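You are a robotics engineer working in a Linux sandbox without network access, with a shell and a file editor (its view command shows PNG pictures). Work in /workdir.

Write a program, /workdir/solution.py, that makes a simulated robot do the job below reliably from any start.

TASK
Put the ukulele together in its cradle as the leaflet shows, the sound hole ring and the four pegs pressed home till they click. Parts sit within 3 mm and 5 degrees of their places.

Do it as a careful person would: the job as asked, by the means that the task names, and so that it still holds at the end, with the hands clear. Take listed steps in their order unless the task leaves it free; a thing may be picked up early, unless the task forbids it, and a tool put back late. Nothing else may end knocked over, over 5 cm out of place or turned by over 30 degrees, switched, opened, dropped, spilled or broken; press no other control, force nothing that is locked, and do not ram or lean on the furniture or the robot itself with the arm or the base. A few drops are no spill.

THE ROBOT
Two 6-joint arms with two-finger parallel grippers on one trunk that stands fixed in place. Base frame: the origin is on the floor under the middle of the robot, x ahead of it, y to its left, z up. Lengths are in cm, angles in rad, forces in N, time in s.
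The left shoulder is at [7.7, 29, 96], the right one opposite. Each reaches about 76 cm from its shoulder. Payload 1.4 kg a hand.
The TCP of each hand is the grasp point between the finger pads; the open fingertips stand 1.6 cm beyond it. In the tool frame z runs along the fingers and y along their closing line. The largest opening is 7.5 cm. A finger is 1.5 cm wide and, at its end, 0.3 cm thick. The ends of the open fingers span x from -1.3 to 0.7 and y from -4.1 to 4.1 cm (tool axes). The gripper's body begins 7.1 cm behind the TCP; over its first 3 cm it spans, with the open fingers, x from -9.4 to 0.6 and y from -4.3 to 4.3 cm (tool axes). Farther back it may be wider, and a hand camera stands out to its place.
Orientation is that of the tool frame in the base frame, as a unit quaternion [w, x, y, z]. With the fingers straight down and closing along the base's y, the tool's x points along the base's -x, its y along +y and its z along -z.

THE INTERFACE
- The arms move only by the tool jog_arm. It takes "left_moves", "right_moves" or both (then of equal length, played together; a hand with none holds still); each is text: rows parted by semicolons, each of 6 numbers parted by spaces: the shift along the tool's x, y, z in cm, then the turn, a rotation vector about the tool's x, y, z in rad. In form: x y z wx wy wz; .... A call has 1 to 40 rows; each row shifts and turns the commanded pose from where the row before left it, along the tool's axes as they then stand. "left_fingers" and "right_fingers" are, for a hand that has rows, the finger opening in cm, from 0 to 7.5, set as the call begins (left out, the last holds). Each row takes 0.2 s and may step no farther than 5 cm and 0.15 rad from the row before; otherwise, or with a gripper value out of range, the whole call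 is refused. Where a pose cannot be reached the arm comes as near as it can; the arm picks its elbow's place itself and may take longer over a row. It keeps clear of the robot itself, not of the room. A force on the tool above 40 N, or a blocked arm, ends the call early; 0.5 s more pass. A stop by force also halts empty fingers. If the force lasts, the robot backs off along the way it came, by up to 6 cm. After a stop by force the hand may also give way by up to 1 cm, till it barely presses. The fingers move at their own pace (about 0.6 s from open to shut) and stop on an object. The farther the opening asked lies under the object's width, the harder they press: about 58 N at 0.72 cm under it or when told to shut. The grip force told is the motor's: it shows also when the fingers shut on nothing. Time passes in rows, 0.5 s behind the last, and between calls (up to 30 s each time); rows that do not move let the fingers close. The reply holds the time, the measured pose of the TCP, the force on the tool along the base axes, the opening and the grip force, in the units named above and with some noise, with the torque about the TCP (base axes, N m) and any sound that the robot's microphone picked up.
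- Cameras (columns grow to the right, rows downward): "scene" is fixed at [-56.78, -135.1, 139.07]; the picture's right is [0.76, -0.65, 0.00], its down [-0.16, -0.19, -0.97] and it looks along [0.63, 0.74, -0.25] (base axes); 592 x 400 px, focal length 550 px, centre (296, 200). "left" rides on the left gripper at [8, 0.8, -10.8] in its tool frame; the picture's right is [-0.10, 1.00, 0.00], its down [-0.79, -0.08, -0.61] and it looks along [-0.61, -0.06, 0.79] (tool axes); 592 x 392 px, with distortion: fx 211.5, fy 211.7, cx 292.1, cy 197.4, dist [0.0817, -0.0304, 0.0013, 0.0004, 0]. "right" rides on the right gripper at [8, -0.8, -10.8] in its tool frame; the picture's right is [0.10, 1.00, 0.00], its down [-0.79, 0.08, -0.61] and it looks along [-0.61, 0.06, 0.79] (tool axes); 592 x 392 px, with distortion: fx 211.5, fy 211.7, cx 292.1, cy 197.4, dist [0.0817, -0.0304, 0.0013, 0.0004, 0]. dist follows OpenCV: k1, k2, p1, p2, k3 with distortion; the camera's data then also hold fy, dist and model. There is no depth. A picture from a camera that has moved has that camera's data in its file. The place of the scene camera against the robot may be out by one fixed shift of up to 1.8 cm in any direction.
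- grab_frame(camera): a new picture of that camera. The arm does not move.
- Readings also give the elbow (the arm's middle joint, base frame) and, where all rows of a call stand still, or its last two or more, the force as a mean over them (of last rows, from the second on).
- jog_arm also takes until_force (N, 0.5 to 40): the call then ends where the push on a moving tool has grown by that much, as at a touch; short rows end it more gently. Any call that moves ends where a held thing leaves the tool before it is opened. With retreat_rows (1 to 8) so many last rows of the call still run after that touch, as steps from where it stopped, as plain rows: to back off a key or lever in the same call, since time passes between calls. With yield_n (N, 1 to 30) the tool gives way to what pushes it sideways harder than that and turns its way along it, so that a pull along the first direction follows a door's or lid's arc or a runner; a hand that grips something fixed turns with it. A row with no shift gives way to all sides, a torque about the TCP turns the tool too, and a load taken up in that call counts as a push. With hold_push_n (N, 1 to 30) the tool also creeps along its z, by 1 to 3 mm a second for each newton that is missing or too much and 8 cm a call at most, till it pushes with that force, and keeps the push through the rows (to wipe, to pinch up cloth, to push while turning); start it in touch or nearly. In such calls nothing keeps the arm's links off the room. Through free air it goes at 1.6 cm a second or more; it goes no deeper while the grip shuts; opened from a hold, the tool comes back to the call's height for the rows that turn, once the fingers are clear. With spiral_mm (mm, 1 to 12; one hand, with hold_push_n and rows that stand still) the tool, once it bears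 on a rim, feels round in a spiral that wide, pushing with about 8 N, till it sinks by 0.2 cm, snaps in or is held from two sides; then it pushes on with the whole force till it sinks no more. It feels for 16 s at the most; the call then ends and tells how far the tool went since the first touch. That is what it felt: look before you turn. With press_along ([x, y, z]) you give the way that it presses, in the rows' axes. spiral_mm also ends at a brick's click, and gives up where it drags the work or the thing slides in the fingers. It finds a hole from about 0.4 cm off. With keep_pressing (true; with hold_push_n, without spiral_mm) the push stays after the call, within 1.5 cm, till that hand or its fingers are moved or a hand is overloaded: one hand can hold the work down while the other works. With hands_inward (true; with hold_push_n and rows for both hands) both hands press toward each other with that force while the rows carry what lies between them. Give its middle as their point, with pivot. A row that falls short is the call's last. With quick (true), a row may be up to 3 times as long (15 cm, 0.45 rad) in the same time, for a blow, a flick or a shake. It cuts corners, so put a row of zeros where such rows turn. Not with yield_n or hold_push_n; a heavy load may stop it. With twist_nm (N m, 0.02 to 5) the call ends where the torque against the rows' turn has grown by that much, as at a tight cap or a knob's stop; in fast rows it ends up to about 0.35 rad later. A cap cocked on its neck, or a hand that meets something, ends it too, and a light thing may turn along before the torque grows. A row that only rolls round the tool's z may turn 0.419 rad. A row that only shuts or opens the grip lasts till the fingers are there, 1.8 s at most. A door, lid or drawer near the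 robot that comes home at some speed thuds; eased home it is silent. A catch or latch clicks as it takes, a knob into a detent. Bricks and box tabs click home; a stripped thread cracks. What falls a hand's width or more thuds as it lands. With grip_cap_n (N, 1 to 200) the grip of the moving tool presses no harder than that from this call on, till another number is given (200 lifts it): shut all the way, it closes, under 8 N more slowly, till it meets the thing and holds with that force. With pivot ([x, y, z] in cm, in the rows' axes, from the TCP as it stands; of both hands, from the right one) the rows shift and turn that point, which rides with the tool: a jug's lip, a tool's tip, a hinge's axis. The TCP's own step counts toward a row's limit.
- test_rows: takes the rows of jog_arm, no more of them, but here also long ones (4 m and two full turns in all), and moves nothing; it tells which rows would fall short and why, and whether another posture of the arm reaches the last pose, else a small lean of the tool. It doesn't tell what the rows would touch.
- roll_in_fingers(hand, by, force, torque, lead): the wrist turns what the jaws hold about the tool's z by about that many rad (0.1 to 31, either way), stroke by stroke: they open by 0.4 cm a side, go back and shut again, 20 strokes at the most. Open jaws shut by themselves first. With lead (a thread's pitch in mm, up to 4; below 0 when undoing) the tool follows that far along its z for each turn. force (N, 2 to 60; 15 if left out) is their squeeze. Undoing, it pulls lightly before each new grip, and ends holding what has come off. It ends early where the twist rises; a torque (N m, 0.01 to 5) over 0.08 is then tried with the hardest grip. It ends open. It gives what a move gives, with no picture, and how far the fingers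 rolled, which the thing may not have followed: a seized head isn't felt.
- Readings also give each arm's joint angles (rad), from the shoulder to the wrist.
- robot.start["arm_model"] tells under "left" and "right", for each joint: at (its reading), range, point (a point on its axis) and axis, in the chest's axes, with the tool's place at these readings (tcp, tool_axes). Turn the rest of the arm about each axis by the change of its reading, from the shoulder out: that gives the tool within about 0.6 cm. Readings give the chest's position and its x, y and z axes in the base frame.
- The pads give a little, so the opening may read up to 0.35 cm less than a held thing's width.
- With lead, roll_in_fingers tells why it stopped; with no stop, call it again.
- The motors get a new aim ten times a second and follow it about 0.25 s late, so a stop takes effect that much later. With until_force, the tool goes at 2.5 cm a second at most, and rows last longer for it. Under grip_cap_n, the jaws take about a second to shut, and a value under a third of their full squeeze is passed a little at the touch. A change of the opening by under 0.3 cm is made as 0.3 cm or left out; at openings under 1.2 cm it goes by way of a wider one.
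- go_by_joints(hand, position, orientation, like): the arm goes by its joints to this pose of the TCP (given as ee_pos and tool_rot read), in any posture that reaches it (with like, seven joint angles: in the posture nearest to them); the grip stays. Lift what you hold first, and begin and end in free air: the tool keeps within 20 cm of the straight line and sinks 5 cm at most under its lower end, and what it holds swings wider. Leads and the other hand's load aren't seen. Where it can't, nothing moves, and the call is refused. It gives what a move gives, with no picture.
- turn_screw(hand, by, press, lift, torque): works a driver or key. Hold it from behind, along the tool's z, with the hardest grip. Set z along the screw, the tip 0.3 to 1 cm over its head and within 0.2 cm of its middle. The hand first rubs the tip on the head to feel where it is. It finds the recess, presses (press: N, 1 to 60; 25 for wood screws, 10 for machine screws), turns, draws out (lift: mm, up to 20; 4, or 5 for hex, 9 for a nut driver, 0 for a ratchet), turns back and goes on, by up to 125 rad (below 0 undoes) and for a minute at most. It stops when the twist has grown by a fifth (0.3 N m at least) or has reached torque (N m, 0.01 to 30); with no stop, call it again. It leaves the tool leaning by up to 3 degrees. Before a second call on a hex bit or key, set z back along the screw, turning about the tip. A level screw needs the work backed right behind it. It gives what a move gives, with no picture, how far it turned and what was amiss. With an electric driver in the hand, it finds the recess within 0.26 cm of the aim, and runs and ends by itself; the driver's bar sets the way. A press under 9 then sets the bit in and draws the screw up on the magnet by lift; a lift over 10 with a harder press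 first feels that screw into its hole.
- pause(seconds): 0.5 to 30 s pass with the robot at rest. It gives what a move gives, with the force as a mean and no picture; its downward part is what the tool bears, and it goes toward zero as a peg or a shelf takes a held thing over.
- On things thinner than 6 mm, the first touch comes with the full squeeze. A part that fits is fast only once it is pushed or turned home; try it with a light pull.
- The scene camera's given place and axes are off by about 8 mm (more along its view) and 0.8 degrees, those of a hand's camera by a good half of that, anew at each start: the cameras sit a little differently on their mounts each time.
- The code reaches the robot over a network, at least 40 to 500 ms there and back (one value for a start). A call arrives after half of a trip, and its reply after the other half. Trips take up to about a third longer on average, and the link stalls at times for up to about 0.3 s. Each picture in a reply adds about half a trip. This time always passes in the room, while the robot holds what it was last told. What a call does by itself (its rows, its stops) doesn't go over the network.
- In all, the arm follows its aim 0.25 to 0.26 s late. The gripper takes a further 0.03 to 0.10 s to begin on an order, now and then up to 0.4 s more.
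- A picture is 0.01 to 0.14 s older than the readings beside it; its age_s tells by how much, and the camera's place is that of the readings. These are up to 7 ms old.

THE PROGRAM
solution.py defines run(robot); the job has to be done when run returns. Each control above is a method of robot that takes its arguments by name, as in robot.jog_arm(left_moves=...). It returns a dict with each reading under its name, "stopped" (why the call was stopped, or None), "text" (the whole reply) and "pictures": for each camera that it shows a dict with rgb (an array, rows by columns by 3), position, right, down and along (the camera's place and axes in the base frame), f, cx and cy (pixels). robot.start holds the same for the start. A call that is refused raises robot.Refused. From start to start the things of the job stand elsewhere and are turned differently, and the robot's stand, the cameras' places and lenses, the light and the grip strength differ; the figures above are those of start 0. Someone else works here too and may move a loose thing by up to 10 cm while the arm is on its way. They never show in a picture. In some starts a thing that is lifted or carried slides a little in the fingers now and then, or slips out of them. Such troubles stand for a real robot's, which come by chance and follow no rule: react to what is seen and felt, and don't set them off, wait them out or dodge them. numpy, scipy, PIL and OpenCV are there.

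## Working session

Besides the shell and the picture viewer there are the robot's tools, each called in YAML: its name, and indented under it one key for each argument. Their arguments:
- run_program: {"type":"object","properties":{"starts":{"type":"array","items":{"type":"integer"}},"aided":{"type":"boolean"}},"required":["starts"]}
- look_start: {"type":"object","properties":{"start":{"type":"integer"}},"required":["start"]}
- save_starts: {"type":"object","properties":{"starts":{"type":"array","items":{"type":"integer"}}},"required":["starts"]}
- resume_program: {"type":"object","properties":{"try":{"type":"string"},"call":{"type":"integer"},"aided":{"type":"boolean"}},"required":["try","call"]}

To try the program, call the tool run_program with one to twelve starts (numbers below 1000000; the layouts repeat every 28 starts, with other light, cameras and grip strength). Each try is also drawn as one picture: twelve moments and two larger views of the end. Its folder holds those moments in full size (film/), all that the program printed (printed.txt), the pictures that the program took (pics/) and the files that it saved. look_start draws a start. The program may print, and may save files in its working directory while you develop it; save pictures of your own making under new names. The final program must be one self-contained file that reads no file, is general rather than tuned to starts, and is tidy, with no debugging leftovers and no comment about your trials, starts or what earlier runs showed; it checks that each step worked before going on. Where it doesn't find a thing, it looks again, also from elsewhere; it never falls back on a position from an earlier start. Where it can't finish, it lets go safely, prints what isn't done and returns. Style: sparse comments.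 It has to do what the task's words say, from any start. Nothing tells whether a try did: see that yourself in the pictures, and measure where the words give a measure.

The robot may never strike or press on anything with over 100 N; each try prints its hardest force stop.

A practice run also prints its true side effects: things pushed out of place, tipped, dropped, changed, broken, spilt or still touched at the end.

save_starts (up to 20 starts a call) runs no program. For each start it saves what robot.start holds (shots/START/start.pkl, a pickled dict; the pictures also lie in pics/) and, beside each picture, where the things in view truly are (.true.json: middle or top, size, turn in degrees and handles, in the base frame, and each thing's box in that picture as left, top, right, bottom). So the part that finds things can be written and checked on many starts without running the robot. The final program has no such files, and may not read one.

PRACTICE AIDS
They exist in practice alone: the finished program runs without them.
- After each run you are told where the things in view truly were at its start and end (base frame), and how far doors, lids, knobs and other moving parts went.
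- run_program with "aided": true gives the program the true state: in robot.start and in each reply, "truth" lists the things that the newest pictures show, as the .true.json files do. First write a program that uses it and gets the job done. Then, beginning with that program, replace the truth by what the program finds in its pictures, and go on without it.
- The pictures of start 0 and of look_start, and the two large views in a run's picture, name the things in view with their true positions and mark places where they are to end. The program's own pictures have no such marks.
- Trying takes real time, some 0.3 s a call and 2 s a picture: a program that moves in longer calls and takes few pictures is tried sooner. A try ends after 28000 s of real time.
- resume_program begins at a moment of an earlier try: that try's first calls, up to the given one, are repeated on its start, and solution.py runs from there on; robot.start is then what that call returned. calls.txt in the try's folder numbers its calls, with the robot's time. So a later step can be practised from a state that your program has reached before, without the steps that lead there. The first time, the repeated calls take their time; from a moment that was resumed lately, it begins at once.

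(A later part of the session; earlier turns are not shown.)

```bash
cd /workdir/dev; cat src/i_hands.py
```

```text
# ---------------------------------------------------------------- handling

# Where a part is pressed on, how far the fingers are open for that, and the force.
PRESSES = dict(neck=((0, -.8, 0), 2, 6), fretboard=((0, -7, .56), 2, 5), nut=((0, 0, 1.1), 1.5, 3), ring=((0, 0, .32), 4.35, 18),
               bridge=((0, .6, .9), 2, 6), saddle=((0, 0, 1.1), 1.5, 3))
# Search patterns: shifts and twists of the wipes; places across a peg hole; sideways leans on a peg that catches.
WIPES = ((0, 0), (1, 0), (-1, 0), (0, 1), (0, -1), (2, 0), (-2, 0), (1, -1), (-1, 1), (3, 0), (-3, 0))
POKES = ((0, 0), (0, .18), (0, -.18), (.2, .05), (-.2, .05), (.15, .32), (-.15, .32), (.2, -.25), (-.2, -.25))
WOBBLES = ((0, -.15), (0, .1), (.15, -.05), (-.15, -.05), (0, -.25), (0, 0))


class Fit:
    """A held part on its way into a seat."""

    def __init__(self, arm, seat, turn):
        self.arm, self.part, self.seat, self.turn = arm, arm.held, seat, turn

    @property
    def probes(self):
        return apply(self.part.T, self.seat.probes)

    def goal(self, short=0., off=0 * Z, twist=0.):
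        """The tool's pose with the part so far short of its place, beside it and twisted."""
        middle = self.seat.probes.mean(0)
        twisted = pose(middle, rot(twist * Z)) @ pose(-middle)
        return moved(self.seat.T @ self.turn @ twisted @ inv(self.part.T), off - short * self.seat.way)

    def left(self):
        return self.arm.short_of(self.goal(), self.probes, self.seat.way)

    def off(self):
        return (apply(self.arm.T, self.probes) - apply(self.goal(self.left()), self.probes)).mean(0)

    def hover(self, clearance, off=0 * Z, tolerance=.04, tries=8):
        self.arm.settle(self.goal(self.seat.entry + clearance, off), self.probes, self.seat.way, tolerance, tries)

    def advance(self, short, off, twist=0., **options):
        return self.arm.advance(self.goal(short, off, twist), self.probes, self.seat.way, **options)

    def back_out(self, clearance):
        self.arm.relax()
        self.arm.line(moved(self.arm.T, (self.left() - self.seat.entry - clearance) * self.seat.way), .5)


class Hands(Scene):
    """The moves that touch things."""

    def take_hold(self, arm, T, width, name):
        way = T[:3, 2]
        arm.exit = -3.5 * way
        arm.settle(backed(T, 1.6), FINGERTIPS, way, .08)
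        if arm.advance(T, FINGERTIPS, way, stride=.45) and arm.short_of(T, FINGERTIPS, way) > .3:
            raise Trouble('the fingers met something beside the %s' % name)
        arm.relax()
        arm.settle(T, FINGERTIPS, 0 * way, .08, 5)
        arm.grip(0)
        log('gripped', name, width, arm.opening, gap(T, arm.T) * (1, 1, 1, 57, 57, 57)) #DEV
        if not width - .55 < arm.opening < width + .3 or arm.opening < .08:
            raise Trouble('the %s was missed' % name)
        arm.relax()

    def pick(self, arm, part, grasp):
        grasps = GRASPS[part.name]
        G, width, planned = grasps.T[grasp], grasps.width[grasp], part.T @ grasps.T[grasp]
        self.travel(arm, backed(planned, HOVER), opening_for(width, GAP + .4))
        part.loosen(.3, 3)
        view = self.look(arm, part)
        if part.name == 'bridge':
            self.face(part, view)
        if part.name == 'ring':
            part.T = min((part.T @ turn for turn in SYMMETRIES['ring']), key=lambda T: norm(gap(planned, T @ G)[3:]))
        change = gap(planned, part.T @ G)
        if norm(change[:3]) > 1.2 or norm(change[3:]) > 10 * DEG:
            raise Trouble('the %s lies otherwise than planned' % part.name)
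        part.tried.append((arm, grasp))
        arm.line(backed(part.T @ G, 2), opening=opening_for(width))
        self.look(arm, part)
        self.take_hold(arm, part.T @ G, width, part.name)
        tip = pose(FINGERTIPS[0])
        slip = gap(tip, inv(arm.T) @ part.T @ G @ tip) * (1, 0, 1, 0, 1, 0)
        part.T, part.riding, part.flat, arm.held = tip @ step(slip) @ inv(G @ tip), True, False, part
        part.cov, part.not_at, part.handled, arm.exit = part.doubt(.04, 1.5), [], True, 3 * Z

    def lift(self, arm):
        arm.line(moved(arm.T, 2.8 * Z), .8)
        arm.exit = None
        self.look(arm, arm.held)

    def leave(self, arm):
        """Opens the fingers a little and draws them back."""
        arm.relax()
        T, part, arm.exit = arm.T, arm.held, -3.5 * arm.T[:3, 2]
        arm.grip(min(arm.opening + 1, 7.5))
        if part:
            part.T, part.riding, part.flat, arm.held = T @ part.T, False, False, None
            part.cov = part.doubt(.12, 2.5)
        arm.line(backed(arm.T, 2), .6)
        arm.line(moved(backed(arm.T, 2), Z), 1.5, opening=max(arm.opening, 4))
        arm.exit = None

    def put_down(self, arm, spot):
        part = arm.held
        self.travel(arm, moved(spot @ inv(part.T), 2 * Z))
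        if part.found:
            self.look(arm, part)
        arm.exit = 3 * Z
        arm.advance(spot @ inv(part.T), FINGERTIPS, -Z, .2, .35, patience=.6)
        self.leave(arm)
        self.look(arm, part)

    def lay_aside(self, arm):
        space, part = self.space(), arm.held
        spots, cost = free_spots(part, space)
        tool = spots @ inv(part.T)
        cost = cost + strain(arm, [tool, backed(tool, 4)], [(space, moved(tool, .3 * Z), min(arm.opening + 1, 7.5))]).clip(0, 50)
        cost = cost + 50 * (leeway(arm.joints(tool)) < 0) + .03 * norm(tool[:, :3, 3] - arm.T[:3, 3])
        if not len(cost):
            raise Trouble('there is no room for the %s' % part.name)
        self.put_down(arm, spots[cost.argmin()])

    def insert(self, fit):
        """Brings the held part over its seat and feels it in."""
        arm, part, seat = fit.arm, fit.part, fit.seat
        feel = dict(neck=self.sink_neck, nut=self.slide_nut, ring=self.sink_ring).get(part.name, self.wipe_in)
        self.travel(arm, fit.goal(seat.entry + 1.5, -5.5 * X * (part.name == 'fretboard')))
        self.look(arm, part, *[self.neck] * (seat.carrier is self.neck))
        if part.name == 'fretboard':
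            arm.line(fit.goal(seat.entry + 1.2))
        for attempt in range(8 if part.name in ('neck', 'ring') else 3):
            arm.line(fit.goal(seat.entry + .45))
            fit.hover(.45, tolerance=.1, tries=4)
            self.look(arm, part, *[self.neck] * (part.name == 'nut'))
            arm.exit = (seat.entry + 1) * Z
            done = feel(fit, np.cross(self.random.normal(0, .025 * min(attempt, 4), 3), Z))
            log('insert', part.name, attempt, done, fit.left(), fit.off(), truth(part)) #DEV
            if done:
                return
            fit.back_out(.35)
        raise Trouble('the %s does not go in' % part.name)

    def sink_neck(self, fit, off):
        arm, seat = fit.arm, fit.seat
        fit.hover(.35, off)
        fit.advance(seat.entry - .6, off, steer_till=.4, patience=.45)
        arm.relax()
        self.look(arm, fit.part)
        if fit.left() < seat.entry - .3:
            arm.press(fit.goal(), apply(fit.part.T, seat.probes.mean(0) + 2 * Z), seat.way, 4, sway=1.3 * DEG)
        return fit.left() < .3

    def sink_ring(self, fit, off):
        fit.hover(.35, off)
        fit.advance(0, off, stride=.2, steer_till=.5, patience=.55)
        return fit.left() < .6

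    def wipe_in(self, fit, off):
        """Sets the part down beside its seat, which tells the rim's height, and wipes it to and fro till it drops."""
        arm, seat = fit.arm, fit.seat
        ahead = unit(arm.T[:3, 0] * (-1, -1, 0))
        fit.hover(.4, off - .45 * ahead, .06)
        fit.advance(-.3, off - .45 * ahead, stride=.2, patience=.7)
        rim, span = fit.left(), norm(seat.probes[0] - seat.probes[1]) / 2
        dropped = lambda: fit.left() < min(rim - .28, .25)
        for k, (aside, twist) in enumerate(WIPES):
            way = ahead * (-1) ** k
            T = fit.goal(0, off + .38 * way + .07 * aside * np.cross(Z, ahead), .07 * twist / span)
            if arm.advance(T, fit.probes, way, stride=.13, patience=1., bearing=-Z, until=dropped) or dropped():
                fit.advance(-.4, fit.off(), stride=.2, patience=.3)
            log('wipe', k, rim, fit.left(), fit.off(), truth(fit.part)) #DEV
            if dropped():
                return True
        return False

    def slide_nut(self, fit, off):
        """Slides the nut against the fretboard's end, and down along that into the groove."""
        arm, way = fit.arm, fit.seat.T[:3, 1]
        fit.hover(.35, -.45 * way, .06)
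        fit.advance(.55, -.45 * way, stride=.2, patience=.3)
        if not arm.advance(fit.goal(.55, .7 * way), fit.probes, way, stride=.15, patience=.6):
            return False
        against = fit.off() @ way * way
        log('against', fit.left(), fit.off(), truth(fit.part)) #DEV
        for twist in (0, 1.5, -1.5, 0):
            fit.advance(-.15, against, twist * DEG, stride=.15, patience=.25)
            log('twist', fit.left(), fit.off(), truth(fit.part)) #DEV
        return fit.left() < .35

    def thread(self, fit):
        """Finds the hole with the peg's tip."""
        arm, part, seat = fit.arm, fit.part, fit.seat
        self.look(arm, part, self.neck)
        for y, z in POKES:
            fit.hover(1.5, tolerance=.1, tries=4)
            self.look(arm, part, self.neck)
            fit.hover(1.3, y * Y + z * Z, .07)
            arm.exit = -(seat.entry + 1) * seat.way
            fit.advance(seat.entry - 2.2, y * Y + z * Z, patience=.6)
            arm.relax()
            self.look(arm, part, self.neck)
            log('insert peg', y, z, fit.left(), fit.off(), seat.misfit(self.placed(arm)), truth(part)) #DEV
            if seat.holds(self.placed(arm)):
                return
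            fit.back_out(1.5)
        raise Trouble('the peg does not go in')

    def fit_peg(self, fit, started):
        """Pushes the held peg home while the other hand keeps the neck down in its rest."""
        arm, part, seat, helper = fit.arm, fit.part, fit.seat, fit.arm.partner
        if not started:
            self.travel(arm, fit.goal(seat.entry + 2))
        _, T = self.touch([helper], lambda: apply(self.neck.T, (.7 * np.sign(seat.way[0]), -5.5, .56)), 1.5, alone=False)
        helper.press(T, TIP, -Z, 9, 2.5, 1.6)
        if not started:
            self.thread(fit)
        arm.exit, past_step = None, seat.entry - 2
        for limit in (11.3, 12, 12.7):
            line = fit.off()
            for y, z in WOBBLES:
                if fit.left() > past_step:
                    fit.advance(past_step - .1, line + y * Y + z * Z, patience=.5)
                    log('wobble', y, z, fit.left(), fit.off(), truth(part)) #DEV
            arm.press(fit.goal(0, fit.off()), part.T[:3, 3], seat.way, limit, 1.5, .5)
            arm.relax()
            seat.clicked = arm.clicked()
            log('PEG', seat.clicked, truth(part)) #DEV
            if seat.clicked:
                break
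            self.look(arm, part, self.neck)
        self.leave(arm)
        self.withdraw(helper)

    @staticmethod
    def placed(arm):
        part = copy.copy(arm.held)
        part.T = arm.T @ part.T
        return part

    def touch(self, arms, place, opening, alone=True):
        """Sets the fingertips of one of the arms on a place; returns the arm and its pose."""
        space, options = self.space(), []
        for arm in arms:
            turns = np.array([leaning(a * DEG, lean * DEG) for a in range(0, 360, 10) for lean in (8, 16, 24, 32, 40, 46, 52)])
            poses = np.array([pose(place() - R @ TIP, R) for R in turns])
            cost = strain(arm, [moved(poses, -1.5 * Z), moved(poses, 3 * Z)], [(space, moved(poses, .9 * Z), opening)])
            outward = unit((place() - shoulder(arm.side) - arm.errors[:3]) * (1, 1, 0))
            cost += 1.5 * (1 + turns[:, 2, 2]) + 2 * (1 + unit(turns[:, :, 0] * (1, 1, 0)) @ outward)
            options.append((cost.min() + .02 * norm(place() - arm.T[:3, 3]), arm, turns[cost.argmin()]))
        cost, arm, R = min(options, key=lambda option: option[0])
        if np.isinf(cost):
            raise Trouble('a place cannot be pressed on')
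        log('touch', arm.name, cost, R[:, 2]) #DEV
        self.travel(arm, pose(place() + 2.2 * Z - R @ TIP, R), opening, alone)
        self.look(arm)
        T, arm.exit = pose(place() - R @ TIP, R), 3.5 * Z
        arm.settle(moved(T, .9 * Z), TIP[None], -Z, .08, 4)
        arm.advance(T, TIP[None], -Z, 3, .3, patience=.5)
        return arm, T

    def withdraw(self, arm, opening=None):
        arm.relax()
        if arm.exit is not None:
            shift, arm.exit = arm.exit, None
            arm.line(moved(arm.T, shift), opening=opening)

    def press_down(self, part, seat):
        spot, opening, limit = PRESSES[part.name]
        self.arms[0].heard = self.arms[1].heard = ''
        arm, T = self.touch(self.arms, lambda: apply(part.T, spot), opening)
        if not arm.clicked():
            arm.press(T, TIP, -Z, limit, 1.5)
        self.withdraw(arm, 5)
        seat.clicked = seat.kind == 'ring' and arm.clicked()
        return arm

    def pinch(self, parts, chosen, shift=(0, 0, 0)):
        """Grips one of some fitted parts where it sits, by the easiest of the chosen grasps, shifted in the part's axes."""
        grasps, options = GRASPS[parts[0].name], []
        for part, arm in itertools.product(parts, self.arms):
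            cost = grasps.cost[chosen] + strain_lying(arm, grasps, chosen, part.T, self.space(part))
            options.append((cost.min(), arm, part, chosen[cost.argmin()]))
        cost, arm, part, k = min(options, key=lambda option: option[0])
        if np.isinf(cost):
            raise Trouble('the %s cannot be reached' % part.name)
        tool = lambda: part.T @ moved(grasps.T[k], shift)
        self.travel(arm, backed(tool(), 3), opening_for(grasps.width[k]))
        self.look(arm, self.neck)
        self.take_hold(arm, tool(), grasps.width[k], part.name)
        return arm, part

    def centre_nut(self, nut, seat):
        """Pinches the nut together with the neck, which makes their sides flush."""
        nut.move_to(seat.T)
        seat.carrier.riders.append(nut)
        try:
            arm, _ = self.pinch([nut], np.flatnonzero(GRASPS['nut'].final & (GRASPS['nut'].width > 3)), (0, .35, -.55))
        finally:
            seat.carrier.riders.remove(nut)
        self.leave(arm)
        return arm

    def haul(self, shifts):
        """Slides the board along x with both hands, each by its own shift. The world frame goes with the board."""
        space, holds = self.space(), {}
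        for arm, shift in zip(self.arms, shifts):
            cost, *hold = plan_haul(arm, shift, space)
            log('HAUL', arm.name, shift, cost, apply(hold[0], TIP), np.arccos(-hold[0][2, 2]) / DEG) #DEV
            if np.isfinite(cost):
                holds[arm] = shift, *hold
        if len(holds) < 2:
            raise Trouble('the board cannot be held')
        for arm, (_, T, width) in holds.items():
            self.park(arm)
        for arm, (_, T, width) in holds.items():
            self.travel(arm, backed(T, 3), opening_for(width), alone=False)
            self.look(arm)
            self.take_hold(arm, T, width, 'board')
        ends = lambda: np.array([apply(arm.T, TIP) for arm in self.arms]) * (1, 1, 0)
        before, way = ends(), np.sign(sum(shifts)) * X
        left = {arm: shift * way[0] for arm, (shift, _, _) in holds.items()}
        pushes = {arm: arm.pushes(moved(arm.T, left[arm] * way), TIP, way, 1.2, rise=.4 * (way[0] < 0)) for arm in holds}
        try:
            for arm in self.arms * 40:
                if left[arm] > max(0, left[arm.partner] - 2):
                    force, left[arm] = next(pushes[arm])
                    if force > 16:
                        break
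        finally:
            for arm in self.arms:
                arm.relax()
            after = ends()
            turn = np.cross(unit(before[0] - before[1]), unit(after[0] - after[1]))
            self.rebase(pose(before.mean(0), rot(-turn)) @ pose(-after.mean(0)))
        for arm in self.arms:
            self.leave(arm)
        for arm in self.arms:
            self.look(arm)
            log('HAULED', self.table.T[:2, 3], rotvec(self.table.T[:3, :3])[2] / DEG, arm.errors[:3], truth(self.body)) #DEV

    def rebase(self, M):
        for arm in self.arms:
            arm.errors = arm.rebased(M)
            arm.unlearn()
        self.table.T, self.views = M @ self.table.T, []
        for part in self.standing():
            if part.floor() == TABLE_Z:
                part.T = M @ part.T
                part.loosen(.5, 2)
            elif part.points[:, 2].min() < -.4:
                self.lose(part)
```

```bash
cd /workdir/dev; cat src/j_job.py; cat run_a.py
```

```text
# ---------------------------------------------------------------- the job

NEAR = (54, 52)  # how far before the base the body's middle line may lie, at the left and at the right hand
CLICKING = ('ring', 'peg')


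class Job(Hands):
    def __init__(self, robot):
        super().__init__(robot)
        self.located, self.hauls = set(), 0
        self.seats = seats_of(self.body, self.neck, self.named('bridge'))

    def survey(self):
        for arm in self.arms:
            if arm not in self.located:
                self.station(arm.partner, *PARK)
                self.locate(arm)
                self.located.add(arm)
        for place in (0, -47, 0), (1, 21, 0):
            self.glance(place)
        for part in self.parts:
            if not part.found:
                self.find(part, 6 if part.name == 'saddle' else 14)
                log('FOUND', part.name, part.found, part.place) #DEV

    def need(self, part):
        if not part.found and not self.find(part):
            raise Trouble('the %s was not found' % part.name)

    def move(self, part, seat, later=None):
        """Picks a part up and brings it to a better spot, or into its seat; then it returns the arm."""
        route = plan(self.arms, part, seat, self.space(part), later)
        if np.isinf(route.cost):
            part.loosen(.5, 5)
            self.look_at(part.place, part)
            raise Trouble('the %s cannot be taken' % part.name)
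        arm, G = route.arm, GRASPS[part.name].T[route.grasp] #DEV
        log('ROUTE', part.name, route.cost, arm.name, 'lean/tilt', np.arcsin(G[2, :2]) / DEG, G[:3, 3], part.place, isinstance(route.target, tuple) or route.target[:3, 3]) #DEV
        arm, started = route.arm, part.name == 'peg' and seat.holds(part)
        turn = seat.turn_of(part.T)
        self.pick(arm, part, route.grasp)
        if not started:
            self.lift(arm)
            if not isinstance(route.target, tuple):
                self.put_down(arm, route.target)
                part.tried = []
                return None
            turn = route.target[1]
        if part.name == 'peg':
            self.fit_peg(Fit(arm, seat, turn), started)
        else:
            arm.heard = ''
            self.insert(Fit(arm, seat, turn))
            seat.clicked = part.name == 'ring' and arm.clicked()
            self.leave(arm)
        return arm

    def clear_away(self, in_the_way, later):
        for part in self.parts:
            for _ in range(3):
                if part.last_seen is not None:
                    self.need(part)
                if part.found and not part.seat and in_the_way(part):
                    self.move(part, next(seat for seat in self.seats if seat.kind == part.name), later)

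    def bring_near(self):
        """Draws the board to where the hands reach the whole neck from above."""
        shifts = [min(near + arm.errors[0], 0) for arm, near in zip(self.arms, NEAR)]
        if shifts[1] > -2.5 or self.hauls > 3:
            return
        later = [copy.copy(arm) for arm in self.arms]
        for arm, shift in zip(later, shifts):
            arm.errors = arm.rebased(pose(-shift * X))
        self.clear_away(lambda part: part.place[0] < -21.5 or (part.points < (-22, 99, -.3)).all(1).any(), later)
        self.hauls += 1
        self.haul(shifts)
        if NEAR[1] + self.arms[1].errors[0] < -2.5:
            raise Trouble('the board is still far off')

    def clear_neck_rest(self):
        under = lambda part: part is not self.neck and (abs(part.points[:, :2] - (0, -27)) < (2.8, 15)).all(1).any()
        self.clear_away(under, self.arms)

    def work_on(self, part, seat):
        """Presses or centres a part that has started into its seat, twice at most; else moves it."""
        self.need(part)
        seat.presses = seat.presses + 1 if seat.kind in PRESSES and seat.holds(part) and seat.presses < 2 else 0
        if not seat.presses:
            return self.move(part, seat)
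        if seat.kind == 'nut' and abs(seat.misfit(part)[0]) > HOME['nut'][0]:
            return self.centre_nut(part, seat)
        return self.press_down(part, seat)

    def fill(self, seat):
        loose = [part for part in self.parts if part.name == seat.kind and not part.seat]
        for _ in range(6):
            part = min(loose, key=lambda part: (not part.found, not seat.holds(part), part.place[0]))
            if not seat.clicked:
                arm = self.work_on(part, seat)
                if not arm:
                    continue
            log('RELEASED', part.name, seat.clicked, truth(part)) #DEV
            if seat.clicked or part is self.neck or seat.kind in HOME and self.confirm(part, seat):
                part.seat, seat.part, seat.presses, part.found, part.tried = seat, part, 0, True, []
                if part is self.neck:
                    self.look(arm, part)
                else:
                    part.move_to(seat.T)
                    seat.carrier.riders.append(part)
                return
            if seat.kind in CLICKING:
                self.look(arm, part, *[self.neck] * (seat.carrier is self.neck))
        raise Trouble('the %s is not home' % seat.kind)

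    def confirm(self, part, seat):
        """Whether a part is home, by a picture from above and one from the side, and two more in case of doubt."""
        riders, focus = seat.carrier.riders, [self.neck] * (seat.carrier is self.neck)
        for _ in range(2):
            part.move_to(seat.T)
            part.flat, part.cov, seen = False, part.doubt(.3, 8), True
            for along in (None, unit(X - .45 * Z)):
                seat.carrier.riders, part.mute = riders + [part] * (part not in riders), True
                try:
                    view = self.look_at(part.place, *focus, nearest=13, along=along)
                finally:
                    seat.carrier.riders, part.mute = riders, False
                things = self.fixtures + self.standing() + hand_things(view.opening)
                share, count = view.fit(things, [part], (6, 3, 2), part.group(), 2)[part]
                there, shown = presence(view, things, part)
                log('CONFIRM', part.name, share, int(count), there, shown, unit(part.place - (view.T @ view.mount)[:3, 3]), norm(part.place - (view.T @ view.mount)[:3, 3]), seat.misfit(part), gap(seat.T, part.T)[3:] / DEG, truth(part)) #DEV
                snap(view, things) #DEV
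                seen = seen and share > .5 and there > .4
            if seen and seat.holds(part, HOME):
                part.move_to(seat.T)
                return True
            if seen and seat.holds(part):
                return False
        if not seen:
            self.lose(part)
        return False

    def inspect(self):
        """Looks at the parts that only lie in their seats, and takes any that has moved as loose again."""
        for seat in self.seats[1:]:
            if seat.part and seat.kind not in CLICKING and not self.confirm(seat.part, seat):
                for part in seat.part.group():
                    part.seat.carrier.riders.remove(part)
                    part.seat.part, part.seat = None, None

    def askew(self):
        """The angle between the neck and the body."""
        self.look_at((0, -14, TOP), self.body, self.neck, nearest=27)
        log('ASKEW', gap(self.seats[0].T, self.neck.T) * (1, 1, 1, 57, 57, 57), gap(np.eye(4), self.body.T) * (1, 1, 1, 57, 57, 57), truth(self.neck)) #DEV
        return gap(self.seats[0].T, self.neck.T)[5]

    def straighten(self):
        """The joint has play: swings the head by a peg till the neck is in line with the body."""
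        for _ in range(5):
            angle = self.askew()
            if abs(angle) < .3 * DEG:
                return
            arm, part = self.pinch([seat.part for seat in self.seats[6:8]], np.flatnonzero(GRASPS['peg'].final))
            shift = angle * (part.place[1] - self.neck.T[1, 3]) * X
            arm.advance(moved(arm.T, shift), FINGERTIPS, unit(shift), 0, .2, patience=2)
            self.neck.move_to(self.neck.T @ pose(turn=rot(-angle * Z)))
            self.leave(arm)
        raise Trouble('the neck stays askew')

    def put_back(self):
        for _ in range(3):
            shifts = [apply(self.table.T, (0, y, 0))[0] for y in (20, -33)]
            if max(shifts) < 2.5:
                return
            self.haul(np.maximum(shifts, 0))

    def recover(self):
        """Gets both hands clear and empty."""
        for arm in self.arms:
            part = arm.held
            if part:
                arm.grip(0)
            if part and arm.opening < GRASPS[part.name].width.min() / 4:
                self.lose(part)
                part.T, part.riding, arm.held = arm.T @ part.T, False, None
            if arm.held and arm.exit is None and any(seat.holds(self.placed(arm)) for seat in self.seats[6:] if part.name == 'peg'):
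                self.leave(arm)
            if not arm.held and arm.exit is not None:
                arm.relax()
                arm.grip(min(arm.opening + 1, 7.5))
            self.withdraw(arm)
        for arm in self.arms:
            if arm.held:
                self.lay_aside(arm)
            if arm.mismatches > 1:
                self.park(arm.partner)
                self.park(arm)
                arm.unlearn()
                self.locate(arm)

    def attempt(self, step, *arguments, tries=8):
        for k in range(tries):
            try:
                if k:
                    self.recover()
                step(*arguments)
                checkpoint(self) #DEV
                return
            except (Trouble, self.robot.Refused) as trouble:
                log('TROUBLE', step.__name__, trouble) #DEV
                reason = trouble
        raise Trouble(reason)

    def assemble(self):
        self.attempt(self.survey)
        self.attempt(self.bring_near)
        if not self.neck.seat:
            self.attempt(self.clear_neck_rest)
        for _ in range(3):
            for seat in self.seats:
                if not seat.part:
                    self.attempt(self.fill, seat, tries=10)
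            self.attempt(self.straighten)
            self.attempt(self.inspect)
            if all(seat.part for seat in self.seats):
                return

    def finish(self):
        self.recover()
        self.put_back()
        if all(seat.part for seat in self.seats):
            self.straighten()

    def rest(self):
        self.recover()
        for arm in self.arms:
            self.park(arm)


def run(robot):
    job = Job(robot)
    for phase in (job.assemble, lambda: job.attempt(job.finish, tries=4), lambda: job.attempt(job.rest, tries=3)):
        try:
            phase()
        except Trouble as trouble:
            print('Gave up:', trouble)
    missing = [seat.kind for seat in job.seats if not seat.part]
    print('Not fitted: ' + ', '.join(missing) if missing else 'The ukulele is put together.')
_run=run; _Job=Job
def run(robot):
    import traceback,pickle,os,time
    global checkpoint,Job
    class Count:
        n=0; start=robot.start; Refused=robot.Refused; pics=0; k=0
        def __getattr__(s,k):
            def f(**a):
                Count.n+=1; Count.pics+=k=='grab_frame'; r=getattr(robot,k)(**a)
                if r.get('truth'): TRUTH['now']=r['truth']['things'] if isinstance(r['truth'],dict) else r['truth']
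                return r
            return f
    t0=time.time(); cfg=eval(open('/workdir/dev/cfg.txt').read()); cfg={**cfg.get('all',{}),**cfg.get(int(os.getcwd().split('start')[-1]),{})}
    TRUTH['also']=cfg.get('also',('body',))
    class Stop(Exception): pass
    global log
    log0=log
    def log(*a):
        log0(*a); Count.tr=getattr(Count,'tr',0)+(a[0]=='TROUBLE')
        if Count.tr>cfg.get('troubles',99) and a[0]=='TROUBLE': raise Stop
    def checkpoint(job):
        Count.k+=1; P=job.parts+[job.body]
        pickle.dump(dict(n=Count.n,k=Count.k,table=job.table.T,hauls=job.hauls,clicked=[s.clicked for s in job.seats],arms=[{a:v for a,v in vars(x).items() if a not in('robot','held','partner')} for x in job.arms],
            parts=[dict({a:v for a,v in vars(p).items() if a not in('shape','seat','riders','tried')},seat=p.seat and job.seats.index(p.seat),riders=[job.parts.index(r) for r in p.riders]) for p in P]),open('ck%d.pkl'%Count.k,'wb'))
        done=sum(bool(s.part) for s in job.seats)
        log('CHECKPOINT',Count.k,'done',done,'call',Count.n,'pics',Count.pics,'t',int(time.time()-t0))
        pickle.dump(DUMPS,open('dumps.pkl','wb'))
        if done>=cfg.get('stop',99) or Count.k>=cfg.get('stopk',99): raise Stop
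    if cfg.get('ck'):
        d=pickle.load(open(cfg['ck'],'rb')); Count.n=d['n']; Count.k=d['k']-2; Arm.__init__=lambda s,r,n:vars(s).update(d['arms'][n=='right'],robot=r,held=None)
        def Job(r):
            job=_Job(r); job.table.T=d['table']; job.hauls=d['hauls']; job.located=set(job.arms)
            for s,c in zip(job.seats,d['clicked']): s.clicked=c
            for p,v in zip(job.parts+[job.body],d['parts']):
                vars(p).update(v,seat=None if v['seat'] is None else job.seats[v['seat']],riders=[job.parts[r] for r in v['riders']])
                if p.seat: p.seat.part=p
            exec(cfg.get('code',''),globals(),locals())
            return job
    try: _run(Count())
    except Stop: pass
    except Exception: print(traceback.format_exc()[-500:])
    pickle.dump(DUMPS,open('dumps.pkl','wb'))
```

```bash
cd /workdir/dev; cat src/a_base.py src/d_arm.py
```

```text
"""Assembles the ukulele kit.

Lengths are in cm. The world frame is the work board's: its origin lies on the board under the
middle of the body, x points away from the robot, y to the body's tail, z up.
"""
import collections
import copy
import itertools

import cv2
import numpy as np
from scipy.spatial import ConvexHull, cKDTree
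from scipy.spatial.transform import Rotation

DEG = np.pi / 180
X, Y, Z = np.eye(3)


def rot(vector):
    return Rotation.from_rotvec(vector).as_matrix()


def rotvec(matrix):
    return Rotation.from_matrix(matrix).as_rotvec()


def pose(place=(0, 0, 0), turn=None):
    T = np.eye(4)
    T[:3, 3] = place
    if turn is not None:
        T[:3, :3] = turn
    return T


def inv(T):
    return pose(-T[:3, :3].T @ T[:3, 3], T[:3, :3].T)


def step(d):
    return pose(d[:3], rot(d[3:]))


def gap(A, B):
    """The shift and turn, in A's axes, that lead from pose A to pose B."""
    D = inv(A) @ B
    return np.r_[D[:3, 3], rotvec(D[:3, :3])]


def apply(T, points):
    return np.asarray(points, float) @ T[:3, :3].T + T[:3, 3]


def backed(T, distance):
    return T @ pose(-distance * Z)


def moved(T, by):
    return pose(by) @ T


def norm(vectors):
    return np.linalg.norm(vectors, axis=-1)


def unit(vectors):
    return vectors / (norm(vectors)[..., None] + 1e-12)


def spread(shift, turn):
    """Covariance of a pose from deviations in cm and degrees."""
    return np.diag(np.r_[np.broadcast_to(shift, 3), np.broadcast_to(turn, 3) * DEG] ** 2)


LOG = open('log.txt', 'w') if __name__ != 'S' else None #DEV
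def log(*a): #DEV
    if LOG: print(*[np.array2string(np.asarray(x), precision=2, suppress_small=True, max_line_width=200, floatmode='fixed') if isinstance(x, (float, np.ndarray, np.floating)) else x for x in a], file=LOG, flush=True) #DEV
# ---------------------------------------------------------------- arms

LINKS, ELBOW_SET, TOOL = np.array([26.39, 25.22, 7.38]), .2407, np.array([4.4, 0, 16.63])
LIMITS = np.array([(-2.583, 1.17), (-1.535, 2.059), (ELBOW_SET, 3.054), (-1.535, 1.535), (.035, 3.106), (-2.059, 2.059)])
STIFFNESS = np.array([8000, 8000, 8000, 1000, 1000, 1000])  # N cm per rad
FRICTION = np.array([5.5, 12, 4.5, 4, 4.5, 5]) / 1000  # rad by which a joint trails its command
PLAY = np.array([1.2, 1.5, 2, 4.5, 4.5, 3]) / 1000
SWIVEL, BACKLASH = np.eye(6)[0], .0027
SIDES = dict(left=1, right=-1)


class Trouble(Exception):
    """A step went wrong; the job looks anew and tries again."""


def shoulder(side):
    return np.array([6, 30 * side, 95.98])


def forward(side, q):
    swivel, pitch = rot(-side * q[0] * Z), np.cumsum(q[1:4]) - (0, ELBOW_SET, 0)
    wrist = shoulder(side) + swivel @ (2 + LINKS @ np.sin(pitch), 0, LINKS @ np.cos(pitch))
    R = swivel @ rot(pitch[2] * Y) @ rot(-side * (q[4] - np.pi / 2) * X) @ rot(-side * q[5] * Z)
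    return pose(wrist + R @ TOOL, R)


def backward(side, T):
    """Joint angles for one or many tool poses; the elbow is straight where a pose is too far."""
    R = T[..., :3, :3]
    x, y, z = np.moveaxis(T[..., :3, 3] - R @ TOOL - shoulder(side), -1, 0)
    swivel = np.arctan2(y, x)
    c, s = np.cos(swivel)[..., None], np.sin(swivel)[..., None]
    out, across = c * R[..., 0, :] + s * R[..., 1, :], c * R[..., 1, :] - s * R[..., 0, :]
    pitch = (np.arctan2(out[..., 2], R[..., 2, 2]) + np.pi / 2) % (2 * np.pi) - np.pi / 2
    r, z = np.hypot(x, y) - 2 - LINKS[2] * np.sin(pitch), z - LINKS[2] * np.cos(pitch)
    a, b = LINKS[:2]
    bend = np.arccos(np.clip((r * r + z * z - a * a - b * b) / (2 * a * b), -1, 1))
    lift = np.arctan2(r, z) - np.arctan2(b * np.sin(bend), a + b * np.cos(bend))
    return np.stack([-side * swivel, lift, bend + ELBOW_SET, pitch - lift - bend - ELBOW_SET,
                     np.pi / 2 + side * np.arcsin(np.clip(across[..., 2], -1, 1)),
                     -side * np.arctan2(across[..., 0], across[..., 1])], -1)


def leeway(q):
    """How far, in rad, the nearest joint is from its limit; the elbow has to stay a little bent."""
    return np.minimum(q - LIMITS[:, 0] - (0, 0, .2, 0, 0, 0), LIMITS[:, 1] - q).min(-1)


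def jacobian(function, x):
    T = function(x)
    return np.array([gap(T, function(x + 1e-5 * e)) for e in np.eye(len(x))]).T / 1e-5


def leaning(heading, lean):
    """The tool's turn with the camera behind the fingers, which lean forward from straight down."""
    return rot(heading * Z) @ rot(-lean * Y) @ np.diag([-1., 1, -1])


def camera_pose(picture):
    axes = Rotation.from_matrix(np.array([picture['right'], picture['down'], picture['along']]).T)
    return pose(picture['position'], axes.as_matrix())


def eased(count):
    return (1 - np.cos(np.arange(1, count + 1) * np.pi / count)) / 2


class Arm:
    """One arm. Its true pose is the read one plus errors that are learnt from every picture:
    the base's place, joint offsets, the tool's seat, the swivel's backlash and the joints' momentary play.

    `aim` holds the joint angles that the present command would give in free air;
    `exit`, while the hand is at work, the shift that takes it clear.
    """

    def __init__(self, robot, name):
        self.robot, self.name, self.side = robot, name, SIDES[name]
        self.errors = np.r_[-59, -13, -74.9, np.zeros(19)]
        self.cov = np.diag(np.r_[10, 10, .6, .02, .02, .02, .07, .05, .05, [.1] * 3, [.008] * 3, .001, PLAY] ** 2)
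        self.swivel = self.slack = 0
        self.read(robot.start)
        self.aim, self.lead, self.held, self.heard = self.q, np.zeros(6), None, ''
        self.exit, self.mismatches, self.partner = None, 0, None
        self.mount = inv(forward(self.side, self.q - BACKLASH * self.slack * SWIVEL)) @ camera_pose(robot.start['pictures'][name])

    def read(self, reply):
        self.opening = reply[self.name + '_opening']
        q = np.delete(reply[self.name + '_joint angles'], 2)
        J = jacobian(lambda q: pose(forward(self.side, q)[:3, 3]), q)[:3]
        q += J.T @ np.linalg.solve(J @ J.T + 200 * np.eye(3), reply[self.name + '_ee_pos'] - forward(self.side, q)[:3, 3])
        self.slack = np.clip(self.slack - (q[0] - self.swivel) / max(BACKLASH + self.errors[15], .0005), -1, 1)
        self.swivel, self.q = q[0], q + BACKLASH * self.slack * SWIVEL

    def offsets(self, errors):
        return errors[3:9] + errors[15] * self.slack * SWIVEL + errors[16:]

    def pose_at(self, q, errors=None):
        e = self.errors if errors is None else errors
        return moved(forward(self.side, q + self.offsets(e)) @ step(e[9:15]), e[:3])

    @property
    def T(self):
        return self.pose_at(self.q)

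    def joints(self, T):
        T = T @ inv(step(self.errors[9:15]))
        T[..., :3, 3] -= self.errors[:3]
        q = backward(self.side, T)
        return np.where(q[..., 2:3] > ELBOW_SET, q - self.offsets(self.errors), q)

    def doubt(self):
        H = jacobian(lambda e: self.pose_at(self.q, e), self.errors)
        return H, H @ self.cov @ H.T

    def learn(self, T, cov):
        self.errors[16:] = 0
        H, before = self.doubt()
        before = before + spread(.003, .01)
        for _ in range(4):
            self.errors = self.errors + self.cov @ H.T @ np.linalg.solve(before, gap(self.T, T))
        after = self.cov - self.cov @ H.T @ np.linalg.solve(before + cov + spread(.05, .1), H @ self.cov)
        self.cov[:16, :16] = after[:16, :16]

    def rebased(self, M):
        """The errors for a world frame whose points are M times the present ones."""
        errors, place = self.errors.copy(), shoulder(self.side) + self.errors[:3]
        errors[:3] += apply(M, place) - place
        errors[3] -= self.side * rotvec(M[:3, :3])[2]
        return errors

    def unlearn(self):
        self.cov[:4, :4] += np.diag([1.2, 1.2, .1, .025]) ** 2

    def steps(self, a, b):
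        """Tool poses from joint angles a to b, each within one row of the last."""
        d = gap(forward(self.side, a), forward(self.side, b))
        if norm(d[:3]) < 4.5 and norm(d[3:]) < .14:
            return [forward(self.side, b)]
        return self.steps(a, (a + b) / 2) + self.steps((a + b) / 2, b)

    def send(self, commands, opening, rest):
        commands = np.clip(commands, LIMITS[:, 0] + .005, LIMITS[:, 1] - .005)
        poses = [forward(self.side, commands[0])] + [T for a, b in zip(commands, commands[1:]) for T in self.steps(a, b)]
        rows = [gap(A, B) for A, B in zip(poses, poses[1:])] + [np.zeros(6)] * rest
        fingers = {} if opening is None else {self.name + '_fingers': float(np.clip(opening, 0, 7.5))}
        for k in range(0, len(rows), 40):
            text = ';'.join(' '.join('%.5f' % n for n in row) for row in rows[k:k + 40])
            reply = self.robot.jog_arm(**{self.name + '_moves': text}, **fingers)
            self.read(reply)
            self.heard += reply['text'].lower()
            [log('    !', l) for l in reply['text'].split('\n') if not l.strip().startswith(('left_', 'right_', 'time_s', 'chest', 'left joints allow', 'right joints allow', 'stops so far', 'head pan', 'truth'))] #DEV
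            if reply['stopped'] or 'as far as the arm can' in reply['text']:
                for arm in (self, self.partner) if reply['stopped'] else (self,):
                    arm.read(reply)
                    arm.aim, arm.lead = arm.q, np.zeros(6)
                if "robot's body" in reply['text']:
                    self.exit = np.array([4, 2 * self.side, 1.])
                raise Trouble('the %s arm was stopped: %s' % (self.name, reply['stopped'] or 'out of reach'))

    def drive(self, path, opening=None, rest=1, loaded=False):
        """Follows joint angles, leading each joint by its friction."""
        start, commands = self.q, [self.aim + self.lead]
        for q in path:
            self.lead = np.clip(self.lead + 3 * (q - self.aim), -FRICTION, FRICTION)
            self.aim = q
            commands.append(q + self.lead)
        self.send(commands, opening, rest)
        if not loaded:
            moved = ((self.q - start) * np.sign(self.lead) > .002) & (abs(self.lead) > .9 * FRICTION)
            self.lead = np.where(moved, self.lead, np.clip(self.lead + self.aim - self.q, -FRICTION, FRICTION))
            self.aim = self.q

    def swing(self, q, opening=None):
        d = gap(self.T, self.pose_at(q))
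        count = 2 + int(max(norm(d[:3]) / 2.5, norm(d[3:]) / .085, abs(q - self.q).max() / .085))
        self.drive(self.aim + eased(count)[:, None] * (q - self.aim), opening, rest=2)

    def line(self, T, pace=1., opening=None, loaded=False):
        start = self.pose_at(self.aim)
        d = gap(start, T)
        count = 1 + int(max(norm(d[:3]) / pace, norm(d[3:]) / (.05 * pace)))
        path = self.joints(np.array([start @ step(share * d) for share in eased(count)]))
        if leeway(path[-1]) < -.15:
            raise Trouble('a pose is out of reach of the %s arm' % self.name)
        self.drive(path, opening, loaded=loaded)

    def miss(self, T, points, way):
        """How far points of the tool are from where pose T wants them; less counts along the way."""
        off = apply(self.T, points) - apply(T, points)
        return max(norm(off - .7 * np.outer(off @ way, way)).max(), 4 * norm(gap(T, self.T)[3:]))

    def settle(self, T, points, way, tolerance, tries=8):
        for k in range(tries):
            if self.miss(T, points, way) < tolerance * (1 + k / tries):
                return
            self.line(T)

    def grip(self, opening):
        self.drive([], opening, rest=2, loaded=True)

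    def short_of(self, T, points, way):
        return np.mean((apply(T, points) - apply(self.T, points)) @ way)

    def advance(self, T, points, way, beyond=0., stride=.25, steer_till=-9., patience=.9, bearing=0 * Z, until=lambda: False):
        """Goes along the way to pose T in small steps, steering sideways until it is `steer_till` short.

        Ends `beyond` past T, or where the tool has stood still while its command went on by `patience`.
        A push along `bearing` is left as it is. Returns whether the tool was held back.
        """
        mark, stalled = self.short_of(T, points, way), 0
        while True:
            T = moved(T, -self.short_of(T, points, bearing) * bearing)
            left = self.short_of(T, points, way)
            log('  adv', left, stalled, (apply(self.T, points) - apply(moved(T, -left * way), points)).mean(0), apply(self.T, points).mean(0), gap(T, self.T)[3:] / DEG, truth(self.held)) #DEV
            if left < mark - .12:
                mark, stalled = left, 0
            if left < .04 - beyond or stalled > patience or until():
                return stalled > patience
            onward = min(stride, max(left + beyond, .15))
            stalled += onward
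            here, ahead = self.joints(np.array([moved(T, -d * way) for d in (left, left - onward)]))
            self.drive([self.aim + ahead - here + .8 * (here - self.q) * (left > steer_till)], loaded=True)

    def pushes(self, T, point, way, stride, sway=0., rise=0.):
        """Pushes a point of the tool along the way toward pose T; yields after each step the force and the distance left.

        What the tool falls short of each step turns into force. The soft joints are commanded ahead by what
        that force bends them, so the push stays straight. `sway` rocks the tool about the point when it sticks,
        and `rise` is the share of the force that is added upward.
        """
        line = lambda left, tilt=0 * Z: moved(T, -left * way) @ pose(point, rot(T[:3, :3].T @ tilt)) @ pose(-point)
        left, force = self.short_of(T, point[None], way), 0
        offset, side = self.q - self.joints(line(left)), unit(np.cross(way, (1, 1, 0)))
        while True:
            J = jacobian(lambda q: pose(apply(self.pose_at(q), point)), self.q)[:3]
            bend = J.T @ (way + rise * Z) / STIFFNESS
            tilts = [sway * rot(a * way) @ side for a in np.arange(9) * np.pi / 4 if sway and force > 2.5] + [0 * Z]
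            self.drive(self.joints(np.array([line(left - stride, tilt) for tilt in tilts])) + offset + force * bend, loaded=True)
            before, left = left, self.short_of(T, point[None], way)
            force = max(force + (stride - before + left) / (way @ J @ (J.T @ way / STIFFNESS)), 0)
            log('  press', self.name[0], force, left, apply(self.T, point) - apply(line(left), point), T[:3, :3] @ gap(T, self.T)[3:] / DEG, truth(self.held)) #DEV
            yield force, left

    def press(self, T, point, way, limit, beyond=.3, stride=.4, sway=0.):
        """Pushes till the point is `beyond` pose T, meets `limit` N or clicks."""
        self.heard = ''
        for force, left in self.pushes(T, point, way, stride, sway):
            if force > limit or left < -beyond or self.clicked():
                return

    def clicked(self):
        return 'snap' in self.heard or 'click' in self.heard

    def relax(self):
        while abs(self.aim - self.q).max() > .04:
            self.drive(np.linspace(self.aim, self.q, 4)[1:], loaded=True)
        self.drive([self.q])
TRUTH = {} #DEV
def truth(part): #DEV
    t = sorted([t for t in TRUTH.get('now', []) if part and t['name'].endswith(part.name)], key=lambda t: -t['centre'][2])[:1] + [t for t in TRUTH.get('now', []) if t['name'].endswith(TRUTH.get('also', ('?',)))] #DEV
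    return ' '.join('T%s y%s t%s' % (t['centre'], t['yaw'], t['tilt']) for t in t) #DEV
```

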